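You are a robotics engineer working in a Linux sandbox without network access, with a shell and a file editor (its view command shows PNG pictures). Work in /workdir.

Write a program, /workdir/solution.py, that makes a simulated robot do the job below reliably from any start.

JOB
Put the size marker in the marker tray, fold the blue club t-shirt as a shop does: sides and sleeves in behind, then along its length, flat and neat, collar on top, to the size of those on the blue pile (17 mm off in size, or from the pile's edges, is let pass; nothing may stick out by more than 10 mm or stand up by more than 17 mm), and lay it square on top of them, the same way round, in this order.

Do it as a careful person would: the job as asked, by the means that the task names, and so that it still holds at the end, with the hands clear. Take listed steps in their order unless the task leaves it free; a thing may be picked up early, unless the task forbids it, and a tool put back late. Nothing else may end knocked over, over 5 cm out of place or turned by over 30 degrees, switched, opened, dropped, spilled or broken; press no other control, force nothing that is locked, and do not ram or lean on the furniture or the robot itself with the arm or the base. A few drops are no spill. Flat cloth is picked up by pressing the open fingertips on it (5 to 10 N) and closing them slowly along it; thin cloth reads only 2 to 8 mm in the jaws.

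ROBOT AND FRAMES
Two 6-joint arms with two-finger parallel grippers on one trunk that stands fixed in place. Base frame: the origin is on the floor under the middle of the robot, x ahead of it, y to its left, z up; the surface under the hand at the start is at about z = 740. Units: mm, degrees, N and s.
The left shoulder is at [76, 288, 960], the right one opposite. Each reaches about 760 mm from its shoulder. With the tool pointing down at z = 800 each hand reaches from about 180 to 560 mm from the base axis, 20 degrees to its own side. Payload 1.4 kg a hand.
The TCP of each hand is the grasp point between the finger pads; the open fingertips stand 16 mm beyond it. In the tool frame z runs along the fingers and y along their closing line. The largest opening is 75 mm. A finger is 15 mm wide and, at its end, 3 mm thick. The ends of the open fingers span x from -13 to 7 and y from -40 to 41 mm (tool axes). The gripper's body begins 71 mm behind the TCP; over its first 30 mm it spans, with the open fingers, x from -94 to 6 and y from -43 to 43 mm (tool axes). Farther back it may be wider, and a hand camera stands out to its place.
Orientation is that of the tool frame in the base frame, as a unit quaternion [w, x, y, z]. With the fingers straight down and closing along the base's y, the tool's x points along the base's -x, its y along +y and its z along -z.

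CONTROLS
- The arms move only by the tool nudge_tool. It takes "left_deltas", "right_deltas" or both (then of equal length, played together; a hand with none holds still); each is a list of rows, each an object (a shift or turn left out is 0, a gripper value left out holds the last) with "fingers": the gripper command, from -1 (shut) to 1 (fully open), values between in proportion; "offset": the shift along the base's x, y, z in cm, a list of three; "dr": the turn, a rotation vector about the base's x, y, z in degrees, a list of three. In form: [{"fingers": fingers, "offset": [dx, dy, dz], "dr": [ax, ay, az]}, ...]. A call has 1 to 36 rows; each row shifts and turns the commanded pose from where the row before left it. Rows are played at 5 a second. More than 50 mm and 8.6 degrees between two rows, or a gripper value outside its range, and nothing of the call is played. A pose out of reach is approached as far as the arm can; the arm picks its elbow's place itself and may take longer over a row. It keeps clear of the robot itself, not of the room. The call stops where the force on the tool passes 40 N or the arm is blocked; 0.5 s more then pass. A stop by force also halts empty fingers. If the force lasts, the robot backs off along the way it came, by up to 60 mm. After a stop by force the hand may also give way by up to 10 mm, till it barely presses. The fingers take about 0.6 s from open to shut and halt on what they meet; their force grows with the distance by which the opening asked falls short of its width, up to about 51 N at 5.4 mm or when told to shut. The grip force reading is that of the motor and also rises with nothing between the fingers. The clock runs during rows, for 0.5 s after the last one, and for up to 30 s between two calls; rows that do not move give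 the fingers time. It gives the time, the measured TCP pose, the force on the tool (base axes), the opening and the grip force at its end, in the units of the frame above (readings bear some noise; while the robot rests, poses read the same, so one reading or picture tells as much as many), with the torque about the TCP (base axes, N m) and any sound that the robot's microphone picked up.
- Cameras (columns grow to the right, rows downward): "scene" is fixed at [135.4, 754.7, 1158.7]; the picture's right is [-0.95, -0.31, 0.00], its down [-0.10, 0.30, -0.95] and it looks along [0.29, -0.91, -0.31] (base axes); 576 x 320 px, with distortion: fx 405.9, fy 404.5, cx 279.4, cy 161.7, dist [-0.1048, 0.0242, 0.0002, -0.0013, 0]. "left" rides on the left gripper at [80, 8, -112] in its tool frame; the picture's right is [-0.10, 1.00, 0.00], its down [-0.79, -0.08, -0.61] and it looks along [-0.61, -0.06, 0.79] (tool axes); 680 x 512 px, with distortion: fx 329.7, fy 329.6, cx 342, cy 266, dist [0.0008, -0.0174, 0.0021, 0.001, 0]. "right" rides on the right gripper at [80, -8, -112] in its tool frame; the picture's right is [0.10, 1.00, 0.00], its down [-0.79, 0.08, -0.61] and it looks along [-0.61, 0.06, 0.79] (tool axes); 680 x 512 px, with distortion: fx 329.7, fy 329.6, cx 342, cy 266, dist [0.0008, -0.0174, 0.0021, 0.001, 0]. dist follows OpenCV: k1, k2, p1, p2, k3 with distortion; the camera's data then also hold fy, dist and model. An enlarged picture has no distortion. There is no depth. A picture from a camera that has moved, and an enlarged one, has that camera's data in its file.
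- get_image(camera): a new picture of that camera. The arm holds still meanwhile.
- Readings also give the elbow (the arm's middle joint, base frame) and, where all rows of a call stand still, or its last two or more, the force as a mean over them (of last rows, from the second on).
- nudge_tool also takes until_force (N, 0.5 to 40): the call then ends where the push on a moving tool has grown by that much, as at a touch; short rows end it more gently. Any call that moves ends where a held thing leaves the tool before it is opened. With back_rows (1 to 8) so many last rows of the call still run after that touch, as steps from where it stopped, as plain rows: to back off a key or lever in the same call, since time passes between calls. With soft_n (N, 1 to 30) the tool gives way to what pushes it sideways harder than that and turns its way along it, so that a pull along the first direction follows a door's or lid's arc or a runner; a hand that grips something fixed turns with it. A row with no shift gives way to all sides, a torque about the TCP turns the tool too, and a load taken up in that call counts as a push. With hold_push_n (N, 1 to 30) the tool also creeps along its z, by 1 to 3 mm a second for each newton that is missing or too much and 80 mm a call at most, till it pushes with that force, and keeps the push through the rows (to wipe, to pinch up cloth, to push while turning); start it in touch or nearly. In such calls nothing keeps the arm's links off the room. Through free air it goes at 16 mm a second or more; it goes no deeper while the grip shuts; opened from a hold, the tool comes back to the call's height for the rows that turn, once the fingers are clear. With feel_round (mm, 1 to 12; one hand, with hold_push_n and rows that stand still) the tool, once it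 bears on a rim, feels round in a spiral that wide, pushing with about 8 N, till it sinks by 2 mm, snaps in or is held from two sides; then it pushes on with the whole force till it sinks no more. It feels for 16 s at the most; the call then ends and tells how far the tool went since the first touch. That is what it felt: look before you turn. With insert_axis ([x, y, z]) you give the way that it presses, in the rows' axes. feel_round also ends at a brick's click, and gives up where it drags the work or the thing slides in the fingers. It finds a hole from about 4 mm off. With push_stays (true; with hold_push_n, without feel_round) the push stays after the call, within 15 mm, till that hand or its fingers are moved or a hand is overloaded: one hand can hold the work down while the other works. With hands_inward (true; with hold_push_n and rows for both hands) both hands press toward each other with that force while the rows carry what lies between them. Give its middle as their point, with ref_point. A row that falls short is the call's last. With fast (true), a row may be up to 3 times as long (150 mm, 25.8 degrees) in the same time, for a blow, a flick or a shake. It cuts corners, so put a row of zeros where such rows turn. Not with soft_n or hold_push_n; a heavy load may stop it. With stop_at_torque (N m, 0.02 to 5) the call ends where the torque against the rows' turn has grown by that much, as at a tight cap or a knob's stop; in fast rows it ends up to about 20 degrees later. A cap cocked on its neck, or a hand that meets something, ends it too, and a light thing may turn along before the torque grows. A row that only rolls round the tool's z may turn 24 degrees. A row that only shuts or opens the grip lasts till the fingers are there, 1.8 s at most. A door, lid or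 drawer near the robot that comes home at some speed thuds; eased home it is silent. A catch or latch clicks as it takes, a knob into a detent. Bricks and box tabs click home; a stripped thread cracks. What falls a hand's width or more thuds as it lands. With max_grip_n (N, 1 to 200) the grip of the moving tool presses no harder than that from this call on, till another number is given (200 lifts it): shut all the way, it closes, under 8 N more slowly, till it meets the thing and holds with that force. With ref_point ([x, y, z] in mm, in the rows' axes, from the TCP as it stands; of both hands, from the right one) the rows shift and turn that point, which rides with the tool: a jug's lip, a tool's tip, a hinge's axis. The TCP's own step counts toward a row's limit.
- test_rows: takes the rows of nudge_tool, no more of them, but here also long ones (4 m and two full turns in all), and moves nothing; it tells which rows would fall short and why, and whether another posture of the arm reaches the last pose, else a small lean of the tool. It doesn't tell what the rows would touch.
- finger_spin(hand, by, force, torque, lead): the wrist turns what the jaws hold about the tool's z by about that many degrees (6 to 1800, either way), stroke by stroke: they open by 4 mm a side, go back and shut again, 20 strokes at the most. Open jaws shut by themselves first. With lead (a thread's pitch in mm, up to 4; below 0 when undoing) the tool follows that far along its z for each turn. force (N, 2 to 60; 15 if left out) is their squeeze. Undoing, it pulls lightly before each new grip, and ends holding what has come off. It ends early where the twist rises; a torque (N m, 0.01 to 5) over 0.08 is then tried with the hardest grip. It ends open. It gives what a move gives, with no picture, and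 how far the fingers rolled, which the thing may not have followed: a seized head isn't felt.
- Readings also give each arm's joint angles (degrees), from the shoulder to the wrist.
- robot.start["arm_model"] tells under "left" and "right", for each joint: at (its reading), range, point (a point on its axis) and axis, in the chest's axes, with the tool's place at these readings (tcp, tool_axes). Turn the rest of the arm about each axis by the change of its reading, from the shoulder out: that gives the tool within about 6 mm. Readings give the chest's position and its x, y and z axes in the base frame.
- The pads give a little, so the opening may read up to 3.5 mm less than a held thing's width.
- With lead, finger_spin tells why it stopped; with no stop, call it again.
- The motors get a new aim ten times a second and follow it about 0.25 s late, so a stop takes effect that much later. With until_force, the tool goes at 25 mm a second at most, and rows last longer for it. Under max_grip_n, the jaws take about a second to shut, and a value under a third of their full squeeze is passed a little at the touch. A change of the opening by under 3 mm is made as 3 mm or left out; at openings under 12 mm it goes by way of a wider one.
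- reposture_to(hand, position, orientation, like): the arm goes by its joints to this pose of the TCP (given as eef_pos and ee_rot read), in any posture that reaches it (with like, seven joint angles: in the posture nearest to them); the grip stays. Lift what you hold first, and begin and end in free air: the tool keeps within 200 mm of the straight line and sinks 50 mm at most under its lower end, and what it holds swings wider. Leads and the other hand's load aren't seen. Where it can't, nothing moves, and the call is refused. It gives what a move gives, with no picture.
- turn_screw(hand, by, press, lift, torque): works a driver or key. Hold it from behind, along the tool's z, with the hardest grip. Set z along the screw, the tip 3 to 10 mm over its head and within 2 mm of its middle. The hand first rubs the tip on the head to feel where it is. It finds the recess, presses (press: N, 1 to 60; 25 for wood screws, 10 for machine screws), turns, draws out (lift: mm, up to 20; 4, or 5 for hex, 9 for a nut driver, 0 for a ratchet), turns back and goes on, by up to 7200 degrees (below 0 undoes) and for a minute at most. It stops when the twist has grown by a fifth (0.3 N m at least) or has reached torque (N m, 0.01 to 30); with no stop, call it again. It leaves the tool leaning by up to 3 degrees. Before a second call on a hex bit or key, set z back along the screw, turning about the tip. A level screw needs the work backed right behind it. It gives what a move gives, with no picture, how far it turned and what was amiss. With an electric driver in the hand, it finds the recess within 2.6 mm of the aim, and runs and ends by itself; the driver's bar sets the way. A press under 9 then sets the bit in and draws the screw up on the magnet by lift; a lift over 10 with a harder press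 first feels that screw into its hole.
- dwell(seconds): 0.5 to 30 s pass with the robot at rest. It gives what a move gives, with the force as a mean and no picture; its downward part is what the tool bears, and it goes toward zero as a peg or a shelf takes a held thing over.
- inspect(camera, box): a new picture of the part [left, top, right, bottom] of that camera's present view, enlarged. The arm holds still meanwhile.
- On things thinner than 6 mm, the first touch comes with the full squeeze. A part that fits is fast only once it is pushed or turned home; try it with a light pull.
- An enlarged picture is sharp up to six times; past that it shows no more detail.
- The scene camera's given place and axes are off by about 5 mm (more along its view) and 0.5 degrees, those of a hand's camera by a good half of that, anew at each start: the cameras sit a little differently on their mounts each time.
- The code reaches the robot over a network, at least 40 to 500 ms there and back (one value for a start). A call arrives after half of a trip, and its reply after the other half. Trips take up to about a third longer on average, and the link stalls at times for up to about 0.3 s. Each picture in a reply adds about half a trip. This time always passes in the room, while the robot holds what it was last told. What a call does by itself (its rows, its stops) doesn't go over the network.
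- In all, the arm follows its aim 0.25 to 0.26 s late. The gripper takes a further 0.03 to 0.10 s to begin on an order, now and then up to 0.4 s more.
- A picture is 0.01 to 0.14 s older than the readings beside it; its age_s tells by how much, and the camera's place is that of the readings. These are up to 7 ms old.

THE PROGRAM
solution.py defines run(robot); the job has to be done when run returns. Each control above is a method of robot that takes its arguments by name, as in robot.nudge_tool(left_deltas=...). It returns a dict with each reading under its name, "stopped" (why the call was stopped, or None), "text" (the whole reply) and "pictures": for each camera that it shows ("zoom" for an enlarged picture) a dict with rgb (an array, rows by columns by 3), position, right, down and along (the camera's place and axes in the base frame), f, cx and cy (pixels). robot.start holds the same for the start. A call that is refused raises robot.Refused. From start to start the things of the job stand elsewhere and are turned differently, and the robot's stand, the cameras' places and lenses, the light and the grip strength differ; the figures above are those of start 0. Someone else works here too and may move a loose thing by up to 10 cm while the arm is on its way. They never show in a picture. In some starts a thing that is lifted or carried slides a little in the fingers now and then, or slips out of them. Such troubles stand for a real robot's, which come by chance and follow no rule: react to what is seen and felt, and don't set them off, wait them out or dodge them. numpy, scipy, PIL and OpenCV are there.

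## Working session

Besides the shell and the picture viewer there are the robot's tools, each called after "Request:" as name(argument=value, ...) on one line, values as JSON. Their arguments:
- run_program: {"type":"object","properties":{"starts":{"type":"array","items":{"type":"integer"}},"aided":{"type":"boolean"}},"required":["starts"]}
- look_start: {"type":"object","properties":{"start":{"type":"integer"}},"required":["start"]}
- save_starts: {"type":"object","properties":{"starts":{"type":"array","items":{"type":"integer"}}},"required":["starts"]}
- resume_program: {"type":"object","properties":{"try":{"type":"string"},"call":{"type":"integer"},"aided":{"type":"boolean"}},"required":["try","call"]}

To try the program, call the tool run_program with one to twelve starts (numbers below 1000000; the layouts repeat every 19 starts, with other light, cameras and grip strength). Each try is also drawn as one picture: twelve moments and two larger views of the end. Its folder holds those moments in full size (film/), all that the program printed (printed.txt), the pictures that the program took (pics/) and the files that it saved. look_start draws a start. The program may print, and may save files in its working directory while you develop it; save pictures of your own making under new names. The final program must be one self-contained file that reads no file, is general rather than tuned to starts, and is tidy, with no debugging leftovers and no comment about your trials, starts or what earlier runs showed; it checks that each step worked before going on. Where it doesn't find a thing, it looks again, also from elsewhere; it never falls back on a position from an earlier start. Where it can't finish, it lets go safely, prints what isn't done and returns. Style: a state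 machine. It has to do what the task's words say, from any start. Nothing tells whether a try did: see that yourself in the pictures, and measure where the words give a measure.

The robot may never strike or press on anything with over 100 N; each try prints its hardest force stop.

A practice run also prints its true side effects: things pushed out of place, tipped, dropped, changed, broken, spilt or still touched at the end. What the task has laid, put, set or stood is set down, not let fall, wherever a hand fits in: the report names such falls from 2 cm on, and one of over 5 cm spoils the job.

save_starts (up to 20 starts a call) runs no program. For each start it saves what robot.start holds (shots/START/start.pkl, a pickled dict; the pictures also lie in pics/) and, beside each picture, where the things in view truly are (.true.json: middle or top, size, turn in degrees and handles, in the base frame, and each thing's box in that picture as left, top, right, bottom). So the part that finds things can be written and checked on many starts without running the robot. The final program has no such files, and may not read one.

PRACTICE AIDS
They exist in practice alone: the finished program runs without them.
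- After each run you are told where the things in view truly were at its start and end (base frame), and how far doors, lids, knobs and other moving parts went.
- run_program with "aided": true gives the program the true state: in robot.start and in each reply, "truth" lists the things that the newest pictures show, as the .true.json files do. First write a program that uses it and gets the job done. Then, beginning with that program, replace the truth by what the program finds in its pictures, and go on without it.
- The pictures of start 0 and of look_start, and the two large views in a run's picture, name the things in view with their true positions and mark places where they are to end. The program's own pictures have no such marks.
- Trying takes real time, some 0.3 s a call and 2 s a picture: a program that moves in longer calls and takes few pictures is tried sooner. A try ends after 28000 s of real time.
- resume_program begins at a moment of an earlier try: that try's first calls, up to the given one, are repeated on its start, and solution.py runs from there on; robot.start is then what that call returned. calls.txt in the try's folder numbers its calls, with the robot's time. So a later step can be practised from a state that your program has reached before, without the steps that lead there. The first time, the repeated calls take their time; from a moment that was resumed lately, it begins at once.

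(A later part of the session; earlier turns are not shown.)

```bash
cd /workdir && sed -n 1,420p m4_job.py
```

```text
# ---------------------------------------------------------------- the job

# Looks at the flat shirt for the left hand, mirrored for the right one:
# mm short of its middle, mm aside, height, degrees of spin, least lean and sideways tilt.
SURVEY = [(100, 60, 1000, 0, 6, 25), (0, 75, 880, 80, 0, 0), (150, -60, 875, 20, 16, 25), (100, 0, 875, -60, 0, 25),
          (150, 75, 875, -60, 16, -25), (0, 0, 930, 0, 0, -25)]

# Folding the sides: the first fold's distance from the middle, that between both folds, the degrees by which they
# close in toward the collar, where the sleeves spread them again, and where along a fold the hands pinch.
FIRST_FOLD, BETWEEN_FOLDS, TAPER = 91.0, 166.0, 1.1
SIDE_PINCHES = {"left": 186.0, "right": -214.0}

# Folding along the length: where along the strip the hands pinch, how far from its middle, and their lean outward.
# Rolled farther outward than that, they keep the side folds shut while the strip hangs.
HALFWAY, PINCH_ACROSS, ROLL = -21.0, 60.0, 32.0
INSETS, NEAREST = {"left": 21.0, "right": 26.0}, 58.0
LEANS = {"left": 43.0, "right": 5.0}
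HOLD_GIVE = (4, 30, 6)  # degrees that the hands may roll, pitch and yaw out of each other's and the wall's way
# The way that lays the doubled strip on the pile: mm along the pile, height and the share of the roll.
PITCH = 25.0
LAYING = [(138, 1025, 1, 0), (138, 975, 1, 0), (72, 970, 1, 0), (8, 937, 0.7, 0.2), (-53, 880, 0.2, 0.7),
          (-84, 840, 0, 1), (-95, 822, 0, 1)]

# Grip readings: nothing held, both layers of the shirt, and the shirt with a folded side.
EMPTY, TWO_LAYERS, FOUR_LAYERS = 1.3, 2.5, 4.7


def distance(first, second):
    return np.hypot(first[0] - second[0], first[1] - second[1])


class Job:
    """The state machine: each state does a step, checks it and returns the next state."""

    def __init__(self, robot):
        self.robot, self.rig = robot, Rig(robot)
        self.views = []  # pictures that show the table
        self.shirt = self.pile = self.pile_home = self.tray = None
        self.to_do = ["put the size marker in its tray", "fold the shirt", "lay it on the pile"]
        self.visits = Counter()

    def run(self):
        after_trouble = {self.fold_side: self.check_sides, self.turn_strip: self.check_sides,
                         self.return_pile: self.check_pile}
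        state = self.survey
        while state is not None:
            self.visits[state] += 1
            if self.visits[state] > 5:
                print("Giving up at the step", state.__name__)
                tidy = self.pile_home is not None and not self.visits[self.check_pile]
                state = self.check_pile if tidy else None
                continue
            try:
                state = state()
            except (Trouble, self.robot.Refused) as trouble:
                print(f"{state.__name__}: {trouble}")
                self.rig.let_go()
                state = after_trouble.get(state, state)
        print("Not done: " + "; ".join(self.to_do) if self.to_do else "Done.")

    # Finding things

    def survey(self):
        """Looks at the flat shirt from many sides, which calibrates the arms and shows the table."""
        rig = self.rig
        if self.visits[self.survey] > 1:
            rig.travel(self.overview((450, 150 * (self.visits[self.survey] - 3))))
        views = [rig.look(hand) for hand in HANDS]
        frame, score = match_shirt(views + [View(self.robot.get_image(camera="scene")["pictures"]["scene"])])
        if score < 0.4:
            raise Trouble("the shirt isn't in sight")
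        rig.table = rig.table._replace(left=frame.y + 300)
        rough, sightings = [(view, fix) for view in views if (fix := sight(view, frame))], []
        self.views = []
        for hand, other in (HANDS, HANDS[::-1]):
            rig.park(other)
            for look in SURVEY:
                if rough + sightings:
                    frame, _ = rig.calibrate(rough + sightings, frame)
                self.views += rig.look_from({hand: self.survey_pose(hand, frame.at(0, 0), *look)})
                if fix := sight(self.views[-1], frame):
                    sightings.append((self.views[-1], fix))
        if min(sum(view.hand == hand for view, _ in sightings) for hand in HANDS) < 3:
            raise Trouble("too few pictures show the shirt lying flat")
        frame, misfits = rig.calibrate(sightings, frame)
        if np.median(misfits) > 4:
            raise Trouble("the pictures of the shirt don't agree")
        for view in self.views:
            view.centre, view.axes = rig.camera(view, rig.arms[view.hand].errors)
        self.shirt, rig.table = Shirt(frame, []), find_table(self.views, frame)
        return self.find_pile_and_tray

    def survey_pose(self, hand, middle, short, aside, height, spin, lean, tilt):
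        arm, side = self.rig.arms[hand], SIDE[hand]
        way = bearing(middle - arm.base)
        radius = np.clip(distance(middle, arm.base) - short, 330, 440)
        tip = arm.base * [1, 1, 0] + radius * toward(way) + side * aside * toward(way + 90) + height * UP
        return Pose(tip, turn(side * tilt * toward(way)) @ arm.reaching(tip, way + side * spin, lean, spare=14).axes)

    def look_down(self, spot, z, height):
        return self.rig.look_from({"right": self.rig.viewpoint("right", np.array([spot[0], spot[1], z]), height)})[0]

    def seek(self, name, finder, spots, z, height):
        """Looks at one spot after the other, and again at what is found till it lies still in mid-picture."""
        for spot in spots:
            for _ in range(3):
                view = self.look_down(spot, z, height)
                place = finder(view, spot)
                if place is None:
                    break
                if distance(place, spot) < 40:
                    return place, view
                spot = place
        raise Trouble(f"the {name} isn't in sight")

    def spots_round(self, place):
        """A place, and then others all over the table's right half."""
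        table = self.rig.table
        return [place] + [(table.near + ahead, table.right + aside) for aside in (190, 380) for ahead in (170, 380)]

    def measure_pile(self, guess):
        self.pile, view = self.seek("pile", find_pile, self.spots_round(guess), PILE_Z, 1020)
        return view

    def find_pile_and_tray(self):
        rig = self.rig
        rig.park("left")
        self.views.append(self.measure_pile((rig.table.near + 170, rig.table.right + 190)))
        rig.table = find_table(self.views, self.shirt.frame)
        self.tray, _ = self.seek("tray", find_tray, self.spots_round(self.pile.at(220, 0)), TRAY_FLOOR_Z, 930)
        return self.move_marker

    def overview(self, middle):
        return {hand: self.rig.viewpoint(hand, np.array([middle[0], middle[1] + 70 * side, CLOTH_Z]), 1020, 19, -22 * side)
                for hand, side in SIDE.items()}

    def measure_shirt(self, guess):
        """Fits the shirt and its folds to what both hands see from above."""
        edges = [shirt_edges(view, guess) for view in self.rig.look_from(self.overview(guess.frame))]
        joint, _ = fit_edges(tuple(np.vstack(parts) for parts in zip(*edges)), FLAT, guess, fold_doubt=(3, 10))
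        fits, misses = zip(*(fit_edges(each, FLAT, joint) for each in edges))
        misses = np.concatenate(misses)
        if (misses < 4).sum() < 0.4 * (misses < 25).sum() + 100:
            raise Trouble("the shirt doesn't lie as it should")
        self.shirt = Shirt(Frame(*np.mean([fit.frame for fit in fits], 0)), np.mean([fit.folds for fit in fits], 0))

    # The marker

    def find_marker(self, view, around):
        """The marker with the height of what it lies on: the pile, the tray or the table."""
        for base_z in (PILE_Z, TRAY_FLOOR_Z):
            place = find_marker(view, around, base_z)
            if place is not None and (np.abs(self.pile.local(place.at(0, 0))) < (125, 105)).all() == (base_z == PILE_Z):
                return Marker(*place, base_z)
        return None

    def move_marker(self):
        rig = self.rig
        marker, _ = self.seek("size marker", self.find_marker, self.spots_round(self.pile.at(-30, 0)), PILE_Z, 950)
        view = rig.look_from(rig.eased(raised(self.marker_grasp(marker), 55)), 64)[0]
        seen = find_marker(view, marker, marker.base_z, reach=14)
        if seen is None or abs(wrapped(2 * (seen.yaw - marker.yaw))) > 36:
            raise Trouble("the size marker is no longer where it was")
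        grasp = self.marker_grasp(marker._replace(x=seen.x, y=seen.y))
        rig.lower(grasp, 0)
        rig.set_fingers(["right"], 0, max_grip_n=25)
        if abs(rig.opening("right") - MARKER_WIDTH) > 5:
            raise Trouble("the size marker isn't between the fingers")
        lean = np.degrees(np.arcsin(-grasp["right"].axes[2, 0]))
        rig.carry(self.low_way(grasp, self.tray_pose(lean)), 25, MARKER_WIDTH - 10)
        seen = find_tray(rig.look("right"), self.tray)
        if seen and distance(seen, self.tray) > 15:
            self.tray = seen
        for height, step in ((16, 20), (0, 10)):
            rig.carry([rig.eased(raised(self.tray_pose(lean), height))], step, MARKER_WIDTH - 10)
        rig.release(["right"], 56)
        rig.move([rig.eased(raised(self.tray_pose(lean), 80))], step=20)
        return self.check_marker

    def marker_grasp(self, marker):
        tip = np.array([marker.x, marker.y, marker.base_z + 7])
        grasps = [{"right": Pose(tip, tool_axes(marker.yaw + quarter, 26, marker.yaw + quarter))} for quarter in (-90, 90)]
        return self.rig.eased(min(grasps, key=lambda grasp: self.rig.faults(grasp).sum()))

    def low_way(self, first, last):
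        """Stops that take the marker just clear over the pile and the tray's rim, so that it can't fall far."""
        stops = [first]
        for share in np.linspace(0, 1, 13):
            tip = blend(first["right"], last["right"], share).tip
            beyond = (np.abs(self.pile.local(tip)) - (112, 98)).max()
            tip[2] = PILE_Z + np.interp(beyond, (0, 34, 55, 70), (26, 12, -14, -26))
            axes = blend(first["right"], last["right"], min(1, 1.6 * share)).axes
            stops.append(self.rig.eased({"right": Pose(tip, axes)}))
        return stops[1:]

    def tray_pose(self, lean):
        facing = (self.tray.yaw + 90) % 180 - 90
        return {"right": Pose(self.tray.at(0, 0, TRAY_FLOOR_Z + 8) + 3 * toward(facing), tool_axes(facing, lean, facing))}

    def check_marker(self):
        self.tray, view = self.seek("tray", find_tray, self.spots_round(self.tray), TRAY_FLOOR_Z, 930)
        marker = find_marker(view, self.tray, TRAY_FLOOR_Z)
        if marker is None or (np.abs(self.tray.local(marker.at(0, 0))) > (10, 32)).any():
            return self.move_marker
        self.to_do.pop(0)
        return self.turn_shirt

    # Sliding and pinching cloth

    def slide(self, frames, spots, z, stretch):
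        """Presses both hands on the shirt at their spots (along, across, facing) and slides it through the frames."""
        rig = self.rig
        apart = np.subtract(spots["left"], spots["right"])[:2]
        apart = apart / np.linalg.norm(apart) * stretch / 2

        def pose(hand, frame, share):
            tip, facing = frame.at(*(spots[hand][:2] + SIDE[hand] * share * apart), z), frame.yaw + spots[hand][2]
            backward = abs(wrapped(facing - bearing(tip - rig.arms[hand].base))) > 90
            return rig.arms[hand].reaching(tip, facing, heading=facing + 180 * backward, spare=10)

        way = [frames[0]] + [Frame(*frame) for ends in zip(frames, frames[1:]) for frame in np.linspace(*ends, 5)[1:]]
        stops = [rig.eased({hand: pose(hand, frame, index / (len(way) - 1)) for hand in HANDS})
                 for index, frame in enumerate(way)]
        rig.travel(rig.eased(raised(stops[0], 70)), 40)
        rig.lower(stops[0], 1)
        rig.drag(stops[1:], 4, 12)

    def corrected(self, stop, views):
        """The stop with each hand shifted by how the cloth near it lies in its own picture."""
        result = {}
        for view in views:
            pose = stop[view.hand]
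            points, normals = shirt_edges(view, self.shirt)
            near = np.linalg.norm(points - pose.tip[:2], axis=1) < 130
            shift = np.zeros(3)
            if near.sum() > 50:
                seen, _ = fit_edges((points[near], normals[near]), FLAT, self.shirt, (10, 10, 0.3), (0.01, 0.01))
                shift[:2] = seen.frame.world(self.shirt.frame.local(pose.tip)) - pose.tip[:2]
            result[view.hand] = Pose(pose.tip + shift * (np.linalg.norm(shift) < 20), pose.axes)
        return result

    def pinch_up(self, stop, opening, push, enough, short=3, outward=0):
        """Pinches the cloth with both hands, and harder with a hand that has got too few layers."""
        rig, hands = self.rig, HANDS
        for extra in (0, 2, 4):
            rig.lower({hand: stop[hand] for hand in hands}, short)
            rig.pinch(hands, opening, push + extra)
            hands = [hand for hand in HANDS if rig.opening(hand) < enough]
            if not hands or extra == 4:
                break
            rig.press({hand: [fingers(opening)] * 2 for hand in hands}, push)
            rig.move([raised({hand: stop[hand] for hand in hands}, 60)], step=20)
            stop = {hand: Pose(pose.tip + SIDE[hand] * outward, pose.axes) for hand, pose in stop.items()}
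        if min(rig.opening(hand) for hand in HANDS) < EMPTY:
            raise Trouble("the fingers got no cloth")
        return rig.pose("left").tip, rig.pose("right").tip

    # Folding the sides

    def turn_shirt(self):
        """Slides the shirt round till it lies across the table, where both hands can fold its sides."""
        table = self.rig.table
        goal = Frame(max(450, table.near + 275), min(max(self.pile.y + 390, self.tray.y + 355, 40), table.left - 310), 90)
        self.rig.park("right")
        self.measure_shirt(self.shirt)
        if abs(wrapped(self.shirt.frame.yaw - 87)) < 10 and distance(self.shirt.frame, goal) < 50:
            return self.fold_side
        self.slide([self.shirt.frame, goal], {"left": (150, 100, -40), "right": (-170, -110, -20)}, CLOTH_Z, 8)
        self.shirt = Shirt(goal._replace(yaw=85), [])
        return self.turn_shirt

    def along_fold(self, line, span, z):
        """Both hands on a line, closing across it and leant as far as it takes to reach."""
        def pose(hand):
            poses = [Pose(line.at(SIDE[hand] * span / 2, 0, z), tool_axes(line.yaw - 90 - 90 * SIDE[hand], lean, line.yaw - 90))
                     for lean in range(0, 60, 3)]
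            return next((pose for pose in poses if self.rig.arms[hand].solve(pose)[1].min() > 6), poses[-1])

        return {hand: pose(hand) for hand in HANDS}

    def fold_side(self):
        """Lifts the shirt by a fold line till side and sleeve hang, and lays it down again over them."""
        rig, (frame, folds) = self.rig, self.shirt
        if len(folds) == 0:
            side, width, height = 1, FIRST_FOLD, 185
            short = frame.at(0, width)[0] - max(295, rig.table.near + 70)
        else:
            side, width, height, short = -1, np.clip(BETWEEN_FOLDS - folds[0][1], 72, 80), 168, 0
        line = frame.moved(np.mean(list(SIDE_PINCHES.values())), side * width, -side * TAPER)
        stop = self.along_fold(line, SIDE_PINCHES["left"] - SIDE_PINCHES["right"], CLOTH_Z)
        rig.travel(rig.eased(raised(stop, 70)), 36)
        left, right = self.pinch_up(self.corrected(stop, [rig.look(hand) for hand in HANDS]), 36, 7, TWO_LAYERS)
        line, span = Frame(*(left + right)[:2] / 2, bearing(left - right)), np.linalg.norm(left - right)

        def at(inward, up, pull):
            return self.along_fold(line.moved(0, -side * inward), span + pull, CLOTH_Z + up)

        rig.carry([at(10, 25, 8), at(70, 85, 8), at(height - 5, height, 8)], 22, EMPTY)
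        rig.carry([at(height - 35, height - 20, 8), at(70 - 0.5 * short, 85, 8), at(20 - 0.8 * short, 30, 4),
                   at(8 - short, 10, 0)], 18, EMPTY)
        rig.release(HANDS, 22)
        self.shirt = Shirt(frame.moved(0, side * (short + 10)), list(folds) + [(side * (90 - TAPER), width)])
        rig.move([at(-3 - short, 30, 0), at(-8 - short, 80, 0)], step=15)
        return self.check_sides

    def check_sides(self):
        self.measure_shirt(self.shirt)
        return self.fold_side if len(self.shirt.folds) < 2 else self.turn_strip

    def turn_strip(self):
        """Slides the strip round till it points the same way as the pile."""
        frame, table = self.shirt.frame, self.rig.table
        goal = Frame(max(470, table.near + 255), min(20, table.left - 330), 2)
        self.slide([frame, Frame((frame.x + goal.x) / 2 + 20, frame.y - 10, 30), goal],
                   {"left": (130, 35, -40), "right": (-110, -35, -20)}, 746, 5)
        self.shirt = Shirt(goal._replace(yaw=6), self.shirt.folds)
        return self.make_room

    # Folding along the length, onto the pile

    def holding(self, frame, across, z, share=0.0, pitch=0.0):
        """Both hands on the strip's fold, which runs across a frame."""
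        return {hand: Pose(frame.at(0, side * across, z), turn(pitch * PITCH * toward(frame.yaw - 90))
                           @ tool_axes(frame.yaw - 90 * side, LEANS[hand] + share * ROLL, frame.yaw - 90 * side))
                for hand, side in SIDE.items()}

    def holding_through(self, places, across):
        """Close stops through places (frame, height, shares of roll and pitch), at which the hands hold the fold."""
        places = np.array([(*frame, *rest) for frame, *rest in places])
        stop, stops = self.rig.poses(), []
        for first, second in zip(places, places[1:]):
            for place in np.linspace(first, second, int(np.linalg.norm(second - first) / 40) + 2)[1:]:
                wanted = self.holding(Frame(*place[:3]), across, *place[3:])
                stop = self.rig.eased(wanted, HOLD_GIVE, place[2], after=stop)
                stops.append(stop)
        return stops

    def crowding(self, pile):
        """How far the hands have to turn from how they should hold the shirt over a pile; 1 is as far as does no harm."""
        worst = 0
        for (along, *rest), most in ((LAYING[0], (6, 28, 12)), (LAYING[2], (6, 28, 12)), (LAYING[-1], (4, 90, 20))):
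            wanted = self.holding(pile.moved(along), PINCH_ACROSS + 3, *rest)
            eased = self.rig.eased(wanted, HOLD_GIVE, pile.yaw)
            turns = np.array([turn_between(wanted[hand].axes, eased[hand].axes) for hand in HANDS]) @ turn(pile.yaw * UP)
            worst = max(worst, (np.abs(turns) / most).max(), self.rig.faults(eased).max() / 1.5)
        return worst

    def make_room(self):
        """Draws the pile aside where the wall or the left arm's reach leave the hands no room."""
        rig = self.rig
        rig.park("left")
        self.measure_pile(self.pile)
        self.pile_home = self.pile_home or self.pile
        pile = self.pile
        x = pile.x + max(0, STAND[0] + 40 - min(pile.at(LAYING[-1][0], side * PINCH_ACROSS)[0] for side in (1, -1)))
        y = min(pile.y + np.arange(0, 260, 10), key=lambda y: max(1, self.crowding(Frame(x, y, pile.yaw))) + y / 400)
        shift = np.array([x - pile.x, y - pile.y, 0])
        if np.linalg.norm(shift) < 11:
            return self.lay_on_pile

        def on_pile(shift):
            return {"right": rig.arms["right"].reaching(pile.at(0, 0, PILE_Z + 3) + shift, 0, heading=0)}

        rig.travel(raised(on_pile(0), 70), 60)
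        rig.lower(on_pile(0), 1)
        rig.drag([on_pile(shift)], 17, 8, within=7)
        self.pile = Frame(x, y, pile.yaw)
        return self.make_room

    def lay_on_pile(self):
        """Lifts the strip by its middle till it hangs doubled, and lays it on the pile with the collar on top."""
        rig, pile = self.rig, self.pile
        self.measure_shirt(self.shirt)
        line, half_width = between_folds(self.shirt, HALFWAY)
        stop = self.holding(line.moved(0, (INSETS["right"] - INSETS["left"]) / 2),
                            max(half_width - sum(INSETS.values()) / 2, NEAREST), 750)
        rig.travel(rig.eased(raised(stop, 70)), 64)
        left, right = self.pinch_up(stop, 64, 9, FOUR_LAYERS, -7, 3 * toward(line.yaw + 90))
        aside = line.local((left + right) / 2)[1] + 5
        line, pile = Frame(*(left + right)[:2] / 2, line.yaw), pile.moved(0, aside)
        across = np.linalg.norm(left - right) / 2 + 6
        lifting = [(line, 745, 0, 0), (line, 772, 0, 0), (line.moved(10), 880, 0.8, 0), (line.moved(10), *LAYING[0][1:])]
        laying = [(pile.moved(along), *rest) for along, *rest in LAYING]
        for places, step in ((lifting, 26), ([lifting[-1], laying[0]], 26), (laying[:-2], 18), (laying[-3:], 14)):
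            rig.carry(self.holding_through(places, across), step, EMPTY)
        rig.release(HANDS, 26)
        return self.withdraw

    def withdraw(self):
        """Lifts the opened fingers off the fold."""
        rig = self.rig
        if min(pose.tip[2] for pose in rig.poses().values()) > 875:
            return self.check_laid
        stop = {hand: Pose(pose.tip + 3 * SIDE[hand] * toward(self.pile.yaw + 90), pose.axes)
                for hand, pose in rig.poses().items()}
        stops = [{hand: Pose(pose.tip + ahead * toward(self.pile.yaw) + up * UP, pose.axes) for hand, pose in stop.items()}
                 for ahead, up in ((-5 - PITCH / 2.5, 30), (-PITCH / 2, 60), (5 - PITCH / 2.5, 93))]
        rig.move([rig.eased(stop, HOLD_GIVE, self.pile.yaw) for stop in stops], step=18)
        return self.withdraw

    def check_laid(self):
        """Looks whether the shirt lies on the pile with its print up and within the pile's edges."""
        self.rig.park("left")
        view = self.look_down(self.pile.at(-45, 0), LAID_Z, 1060)
        if find_laid(view, self.pile, self.pile) is None:
            print("The shirt doesn't lie neatly on the pile.")
        elif overhang(view, self.pile) > 17:
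            print(f"The shirt reaches {overhang(view, self.pile):.0f} mm over the pile's edge.")
        else:
            self.to_do.clear()
        return self.return_pile

    def return_pile(self):
        """Pushes the pile back to where it was, with the flat of the open fingers."""
        rig, pile, home = self.rig, self.pile, self.pile_home._replace(x=self.pile.x)
        if pile.y - home.y < 18:
            rig.park("right")
            return None
```

```bash
cd /workdir && sed -n 420,440p m4_job.py; echo ------; cat dev2.py; echo ------; cat sm.py; echo -----; cat res2.py; echo ----; cat outline.py; echo; ls runs | tail -5
```

```text
        def beside(frame, gap, z):
            return {"right": Pose(frame.at(0, PILE_HALF[1] + gap, z), tool_axes(frame.yaw + 93))}

        rig.travel(beside(pile, 35, 880))
        rig.move([beside(pile, 35, 775)])
        rig.move([beside(pile, 35, 750)], step=12)
        rig.move([beside(pile, 8, 750), beside(home, -4, 750)], step=6)
        rig.move([beside(home, 30, 755), beside(home, 30, 880)], step=20)
        self.pile = home
        return self.check_pile

    def check_pile(self):
        self.pile, _ = self.seek("pile", partial(find_laid, pile=self.pile), self.spots_round(self.pile), LAID_Z, 1050)
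        return self.return_pile


def run(robot):
    Job(robot).run()
------


# ---------------------------------------------------------------- dev only
import time, pickle, os, sys, json, traceback
np.set_printoptions(precision=1, suppress=True, linewidth=200)
_log = open('log.txt', 'a')
def log(*a): _log.write(' '.join(str(x) for x in a)+'\n'); _log.flush()
print = lambda *a: log('PRINT', *a)
def I(x): return np.round(np.array(x, float)).astype(int).tolist()
def shirt_truth(sh):
    c = np.array(sh['own_corners'])[:, :2]; v = (c[0]-c[1])+(c[3]-c[2]); return Frame(*c.mean(0), bearing(v)-90).moved(226-173.5)
def stack():
    f, out = sys._getframe(2), []
    while f:
        if f.f_code.co_name not in ('play', 'move', 'run', 'f', 'g', '<lambda>', '<listcomp>', '<dictcomp>', '<module>') and isinstance(f.f_locals.get('self'), (Job, Rig)): out.append(f.f_code.co_name)
        f = f.f_back
    return '/'.join(out[::-1][:1]+out[::-1][1:][-2:])
class Spy:
    def __init__(s, r): s.r = r; s.start = r.start; s.Refused = r.Refused; s.n = 0; s.seen = {}; s.piles = []; s.note(r.start); s.first = dict(s.seen)
    def note(s, r):
        for o in r.get('truth') or []: s.seen[o['name']] = o
        P = [o for o in r.get('truth') or [] if o['name'] == 'folded club t-shirt']
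        if len(P) >= 3: s.piles = sorted(P, key=lambda o: -o['centre'][2])
    def __getattr__(s, k):
        def f(**kw):
            t = time.time(); r = getattr(s.r, k)(**kw); s.n += 1; s.note(r)
            if k == 'nudge_tool':
                rig = s.job.rig; msg = f"{s.n} [{stack()}] t={r['time_s']} rt={time.time()-t:.0f} {'STOP '+r['stopped'][:70] if r['stopped'] else ''}"; old = rig.state; rig.state = r
                for h in HANDS:
                    if h+'_deltas' in kw: msg += f" | {h[0]} {I(rig.pose(h).tip)} F{I(r[h+'_ft_force'])} w{r[h+'_gripper_width']}"
                rig.state = old; log(msg)
                for l in r['text'].split('\n'):
                    if not (l.startswith(('left_', 'right_', 'chest', 'time_s', 'stopped in')) or 'allow a turn' in l or 'so far' in l): log('     !', l[:170])
            return r
        return f
def variant():
    for k in range(100):
        try: os.close(os.open('/workdir/tmp/claim_%d' % k, os.O_CREAT | os.O_EXCL)); return k
        except FileExistsError: pass
def after(cls, name):
    def deco(hook):
        f = getattr(cls, name)
        def g(self, *a, **k):
            r = f(self, *a, **k)
            try: hook(self, r, *a, **k)
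            except Exception: log('HOOK', name, traceback.format_exc()[-400:])
            return r
        g.__name__ = name; setattr(cls, name, g)
    return deco
def fresh(J): J.robot.get_image(camera='scene'); return J.robot.seen.get('blue club t-shirt')
def frame_of(J, o): return Frame(*J.mine(o['centre']), o['yaw']+90+J.dyaw)
def picture(views, F, R, z, s=.6, R2=None):
    P = F.world(np.stack(np.meshgrid(np.arange(R, -R, -s), np.arange(R2 or R, -(R2 or R), -s), indexing='ij'), -1)); G = np.dstack([P, np.full(P.shape[:2], z)]); out = np.zeros(G.shape, np.float32); W = np.zeros(G.shape[:2], np.float32)+1e-9
    for v in views:
        px = v.project(G).astype(np.float32); d = v.centre-G; w = (d[..., 2]/np.linalg.norm(d, axis=2))**12*cv2.remap(cv2.erode(v.clear, np.ones((3, 3)), borderValue=0).astype(np.float32), px[..., 0], px[..., 1], cv2.INTER_LINEAR)
        out += cv2.remap(v.rgb, px[..., 0], px[..., 1], cv2.INTER_LINEAR)*w[..., None]; W += w
    return np.ascontiguousarray((255*(out/W[..., None]/255)**.7).astype(np.uint8)[..., ::-1])
def zoom(J, p, name, half=60):
    if not hasattr(J, 'sv'): J.sv = View(J.robot.start['pictures']['scene'])
    u = J.sv.project(np.array([p]))[0]; x, y = np.clip(u[0], half, 576-half), np.clip(u[1], half*.56, 320-half*.56)
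    im = J.robot.inspect(camera='scene', box=[int(x-half), int(y-half*.55), int(x+half), int(y+half*.55)])['pictures']['zoom']['rgb']
    cv2.imwrite(name+'.png', (255*(np.asarray(im)/255.)**.7).astype(np.uint8)[..., ::-1])
def tips(J, F, tag):
    o = fresh(J)
    if o: log('TIPS', tag, 'own', I(F.local(J.mine(np.array(o['own_corners']))).ravel()), 'neck', I(F.local(J.mine(o['neck']))), 'top', o['top_z'], 'mid', o['centre'][2], 'corners', I(F.local(J.mine(np.array(o['corners']))).ravel()))
def piles(J, tag):
    if J.robot.piles: log('PILES', tag, *[I(np.r_[J.pile.local(J.mine(o['centre'])), o['yaw']+90+J.dyaw-J.pile.yaw]) for o in J.robot.piles], 'from home', I(np.array(J.robot.piles[0]['centre'][:2])-J.robot.first['folded club t-shirt']['centre'][:2]))
@after(Job, 'survey')
def _(J, r):
    S = J.shirt.frame; o = J.robot.first.get('blue club t-shirt'); log('SURVEY', np.array(S), np.array(J.rig.table), 'misfit', J.rig.misfits, *[J.rig.arms[h].errors for h in HANDS])
    if o: T = shirt_truth(o); J.mine = lambda p: S.world(T.local(np.array(p, float))); J.dyaw = S.yaw-T.yaw; log('  off', np.array(S)-T)
@after(Rig, 'calibrate')
def _(rig, r, *a): rig.misfits = r[1]
@after(Rig, 'look_from')
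def _(rig, r, *a): rig.last = r
@after(Job, 'seek')
def _(J, r, name, *a):
    o = J.robot.piles[0] if name == 'pile' and J.robot.piles else J.robot.seen.get({'tray': 'marker tray'}.get(name, name))
    log('SEEK', name, np.array(r[0]), o and np.array(r[0][:3])-frame_of(J, o), 'wall', round(r[0][1]-J.rig.table.right))
    if name == 'pile' and J.pile: piles(J, 'seen')
@after(Job, 'measure_shirt')
def _(J, r, guess):
    J.nm = getattr(J, 'nm', 0)+1; log('FOUND', J.nm, np.array(J.shirt.frame), J.shirt.folds.ravel(), 'off', np.array(J.shirt.frame)-guess.frame); n = len(J.shirt.folds); F = J.shirt.frame
    cv2.imwrite(f'v{4 if abs(F.yaw) < 45 and n == 2 else n+1}.png', picture(J.rig.last, F.moved(0, 0, -90), 300 if n < 2 else 170, 746, 1, 300))
    o = J.robot.seen.get('blue club t-shirt')
    if o: log('TIPS', f'm{n}', 'own', I(F.local(J.mine(np.array(o['own_corners']))).ravel()), 'neck', I(F.local(J.mine(o['neck']))), 'top', o['top_z'])
_find_tray = find_tray
def find_tray(view, around):
    r = _find_tray(view, around); log('  tray', r and np.array(r), r and round(match([view], View.tray, TRAY, 12, 750, r, 1, 1, [r.yaw])[1], 2)); return r
@after(Job, 'corrected')
def _(J, r, stop, views): log('  hover', *[r[h].tip[:2]-stop[h].tip[:2] for h in r])
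@after(Rig, 'lower')
def _(rig, r, stop, *a): log('  lowered', *[rig.pose(h).tip-stop[h].tip for h in stop])
@after(Job, 'pinch_up')
def _(J, r, stop, *a): log('PINCH', *[(I(J.shirt.frame.local(stop[h].tip)), I(J.shirt.frame.local(p)), J.rig.opening(h)) for h, p in zip(HANDS, r)])
@after(Rig, 'carry')
def _(rig, r, stops, *a):
    J = rig.robot.job
    if 'left' in stops[0] and rig.pose('left').tip[2] > 1000 and hasattr(J, 'mine'):
        l, r = rig.pose('left').tip, rig.pose('right').tip; tips(J, Frame(*(l+r)[:2]/2, bearing(l-r)-90), 'hang')
@after(Job, 'withdraw')
def _(J, r):
    if hasattr(J, 'mine') and r == J.check_laid: tips(J, J.pile, 'laid')
def end_views(J):
    F = J.pile
    rig = J.rig; top = rig.last; P = rig.eased({'left': Pose(F.at(0, 215, 850), tool_axes(F.yaw-90, 55, F.yaw-90))}); v = rig.look_from(P)[0]; rig.last = top
    u = v.project(np.array([F.at(0, 60, 810)]))[0]; x, y = int(np.clip(u[0], 170, 510)), int(np.clip(u[1], 80, 430))
    im = J.robot.inspect(camera='left', box=[x-170, y-80, x+170, y+80])['pictures']['zoom']['rgb']; cv2.imwrite('s6.png', (255*(np.asarray(im)/255.)**.55).astype(np.uint8)[::-1, ::-1, ::-1]); rig.park('left')
    if hasattr(J, 'mine'): fresh(J); F = frame_of(J, J.robot.piles[0]); tips(J, F, 'end'); piles(J, 'end')
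    im = picture(J.rig.last, F, 170, 820); c = int(170/.6); a, b = int(114.5/.6), int(94.5/.6); cv2.rectangle(im, (c-b, c-a), (c+b, c+a), (0, 255, 255), 1); cv2.imwrite('v6.png', im)
    v = J.rig.last[0]; pickle.dump(dict(view={k: x for k, x in v.__dict__.items() if k not in ('red', 'blueness')}, pile=tuple(F)), open('end.pkl', 'wb'))
@after(Job, 'check_laid')
def _(J, r): log('OVERHANG', round(overhang(J.rig.last[0], J.pile)), round(match(J.rig.last, View.cloth, LAID, 20, LAID_Z, J.pile, 120, 3, J.pile.yaw+np.arange(-12, 13, 3))[1], 2)); J.rig.park('right'); end_views(J)
@after(Job, 'return_pile')
def _(J, r):
    if r is None and hasattr(J, 'mine'): fresh(J); tips(J, frame_of(J, J.robot.piles[0]), 'last'); piles(J, 'last')
VARIANTS = [{}]
def run(robot):
    spy = Spy(robot); V = VARIANTS[variant() % len(VARIANTS)]; globals().update(V); log('KIND', ' '.join(f'{k[:6]}={v}' for k, v in V.items() if not isinstance(v, (list, dict)))); spy.job = J = Job(spy)
    try: J.run()
    except Exception: log('CRASH', traceback.format_exc())
------
# sm.py run: one compact summary per start
import sys,glob,re
items=[]
for d in glob.glob(f'runs/{sys.argv[1]}_start*'):
    L=open(d+'/log.txt').read().split('\n'); g=lambda p:[l for l in L if l.startswith(p)]
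    sq=lambda s: re.sub(r'\s+',' ',s.replace(',','')).replace('[ ','[')
    out=[d.split('start')[1],g('KIND')[0][5:]]
    P=g('PINCH'); out.append('side '+' '.join(re.findall(r'\], ([\d.]+)\)',' '.join(P[:2]))))
    F=g('FOUND'); T=g('TIPS m2')
    if T: out.append('strip '+'/'.join(str(round(float(x))) for x in re.findall(r'-?\d+\.\d*',re.findall(r'\[.*?\]',F[-1])[1]))+' t'+str(eval(re.search(r'own (\[.*?\])',T[-1]).group(1))[1::2]).replace(',','')+' '+T[-1].split('top')[1])
    if len(P)>2: out.append('mid '+sq(' '.join(f'{a[1]}>{b} w{w}' for a,b,w in eval('['+P[-1][6:].replace(') (','),(')+']'))))
    out.append('x%d'%(len([l for l in L if '/pinch/press' in l])-len(P)))
    E=g('TIPS end')
    if E: out.append('\n      '+sq(E[0][9:])+' '+sq(g('PILES end')[0].split('from')[1]))
    odd=[l[:150] for l in L if l.startswith(('PRINT','CRASH','HOOK','     !')) and 'Done.' not in l]+[l[:110] for l in L if 'STOP' in l and 'pinch/press' not in l]
    items.append((out[1],int(out[0]),' '.join(out)+''.join('\n      ## '+sq(x) for x in odd[:5])))
for i in sorted(items): print(i[2])
-----
# res2.py run [starts]: top view and side view of each laid shirt -> tmp/a.png
import sys,glob,re,cv2,numpy as np
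run=sys.argv[1]; T=[]
ds=[d for d in glob.glob(f'runs/{run}_start*') if glob.glob(d+'/v6.png') and (len(sys.argv)<3 or d.split('start')[1] in sys.argv[2].split(','))]
kind=lambda d:(re.findall(r'KIND (.*)',open(d+'/log.txt').read()) or [''])[0]
for d in sorted(ds,key=lambda d:(kind(d),int(d.split('start')[1]))):
    a=cv2.imread(d+'/v6.png')[50:516,60:506]; b=cv2.imread(d+'/s6.png'); W=320 if len(ds)>6 or len(ds)==5 else 400
    if len(ds) in (11,12): W=266
    a=cv2.resize(a,(W,int(W*a.shape[0]/a.shape[1])),interpolation=cv2.INTER_AREA); b=cv2.resize(b,(W,int(W*.47)),interpolation=cv2.INTER_AREA)
    cv2.putText(a,d.split('start')[1]+' '+kind(d),(2,12),0,.42,(0,255,0),1); T.append(np.vstack([a,b]))
n=1600//W; T+=[T[0]*0]*(-len(T)%n)
cv2.imwrite('tmp/a.png',np.vstack([np.hstack(T[i:i+n]) for i in range(0,len(T),n)]))
----
# outline.py run: the laid shirt's outline in the top picture, in the true pile's frame
import sys,glob,re,pickle
exec(open('main.py').read())
def load(d):
    e=pickle.load(open(d+'/end.pkl','rb')); v=View.__new__(View); v.__dict__.update(e['view'])
    w=View(dict(position=v.centre,right=v.axes[:,0],down=v.axes[:,1],along=v.axes[:,2],f=1,cx=0,cy=0,rgb=v.rgb)); v.red,v.blueness=w.red,w.blueness
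    return v,Frame(*e['pile'])
if __name__=='__main__':
  out=[]
  for d in glob.glob(f'runs/{sys.argv[1]}_start*/end.pkl'):
    d=d[:-8]; v,F=load(d); P,N=v.edges(818,830); L=F.local(P); N=N@turn(F.yaw*UP)[:2,:2]
    def side(s,g):
        m=(abs(L[:,0]-s)<12)&(g*L[:,1]>55)&(g*L[:,1]<140)&(g*N[:,1]>.5); return np.median(L[m,1]) if m.sum()>2 else np.nan
    S=(-90,-45,0,45,75); l=np.array([side(s,1) for s in S]); r=np.array([side(s,-1) for s in S])
    P2,_=v.edges(808,830); L2=F.local(P2); far=L2[(abs(L2[:,1])<110)&(L2[:,0]<135),0].max()
    kind=(re.findall(r'KIND (.*)',open(d+'/log.txt').read()) or [''])[0]; st=re.findall(r'FOUND \d \[[^\]]*\] \[([^\]]*)\]',open(d+'/log.txt').read())[-1].split()
    f=lambda a:' '.join('  .' if np.isnan(x) else f'{x:3.0f}' for x in a)
    out.append(f"{kind[:22]:22} {d.split('start')[1]:>4} strip {float(st[1])+float(st[3]):.0f} L {f(l)} R {f(-r)} W {f(l-r)} far {far:.0f}")
  print('\n'.join(sorted(out)))

037_start143
037_start145
037_start147
037_start150
037_start159
```

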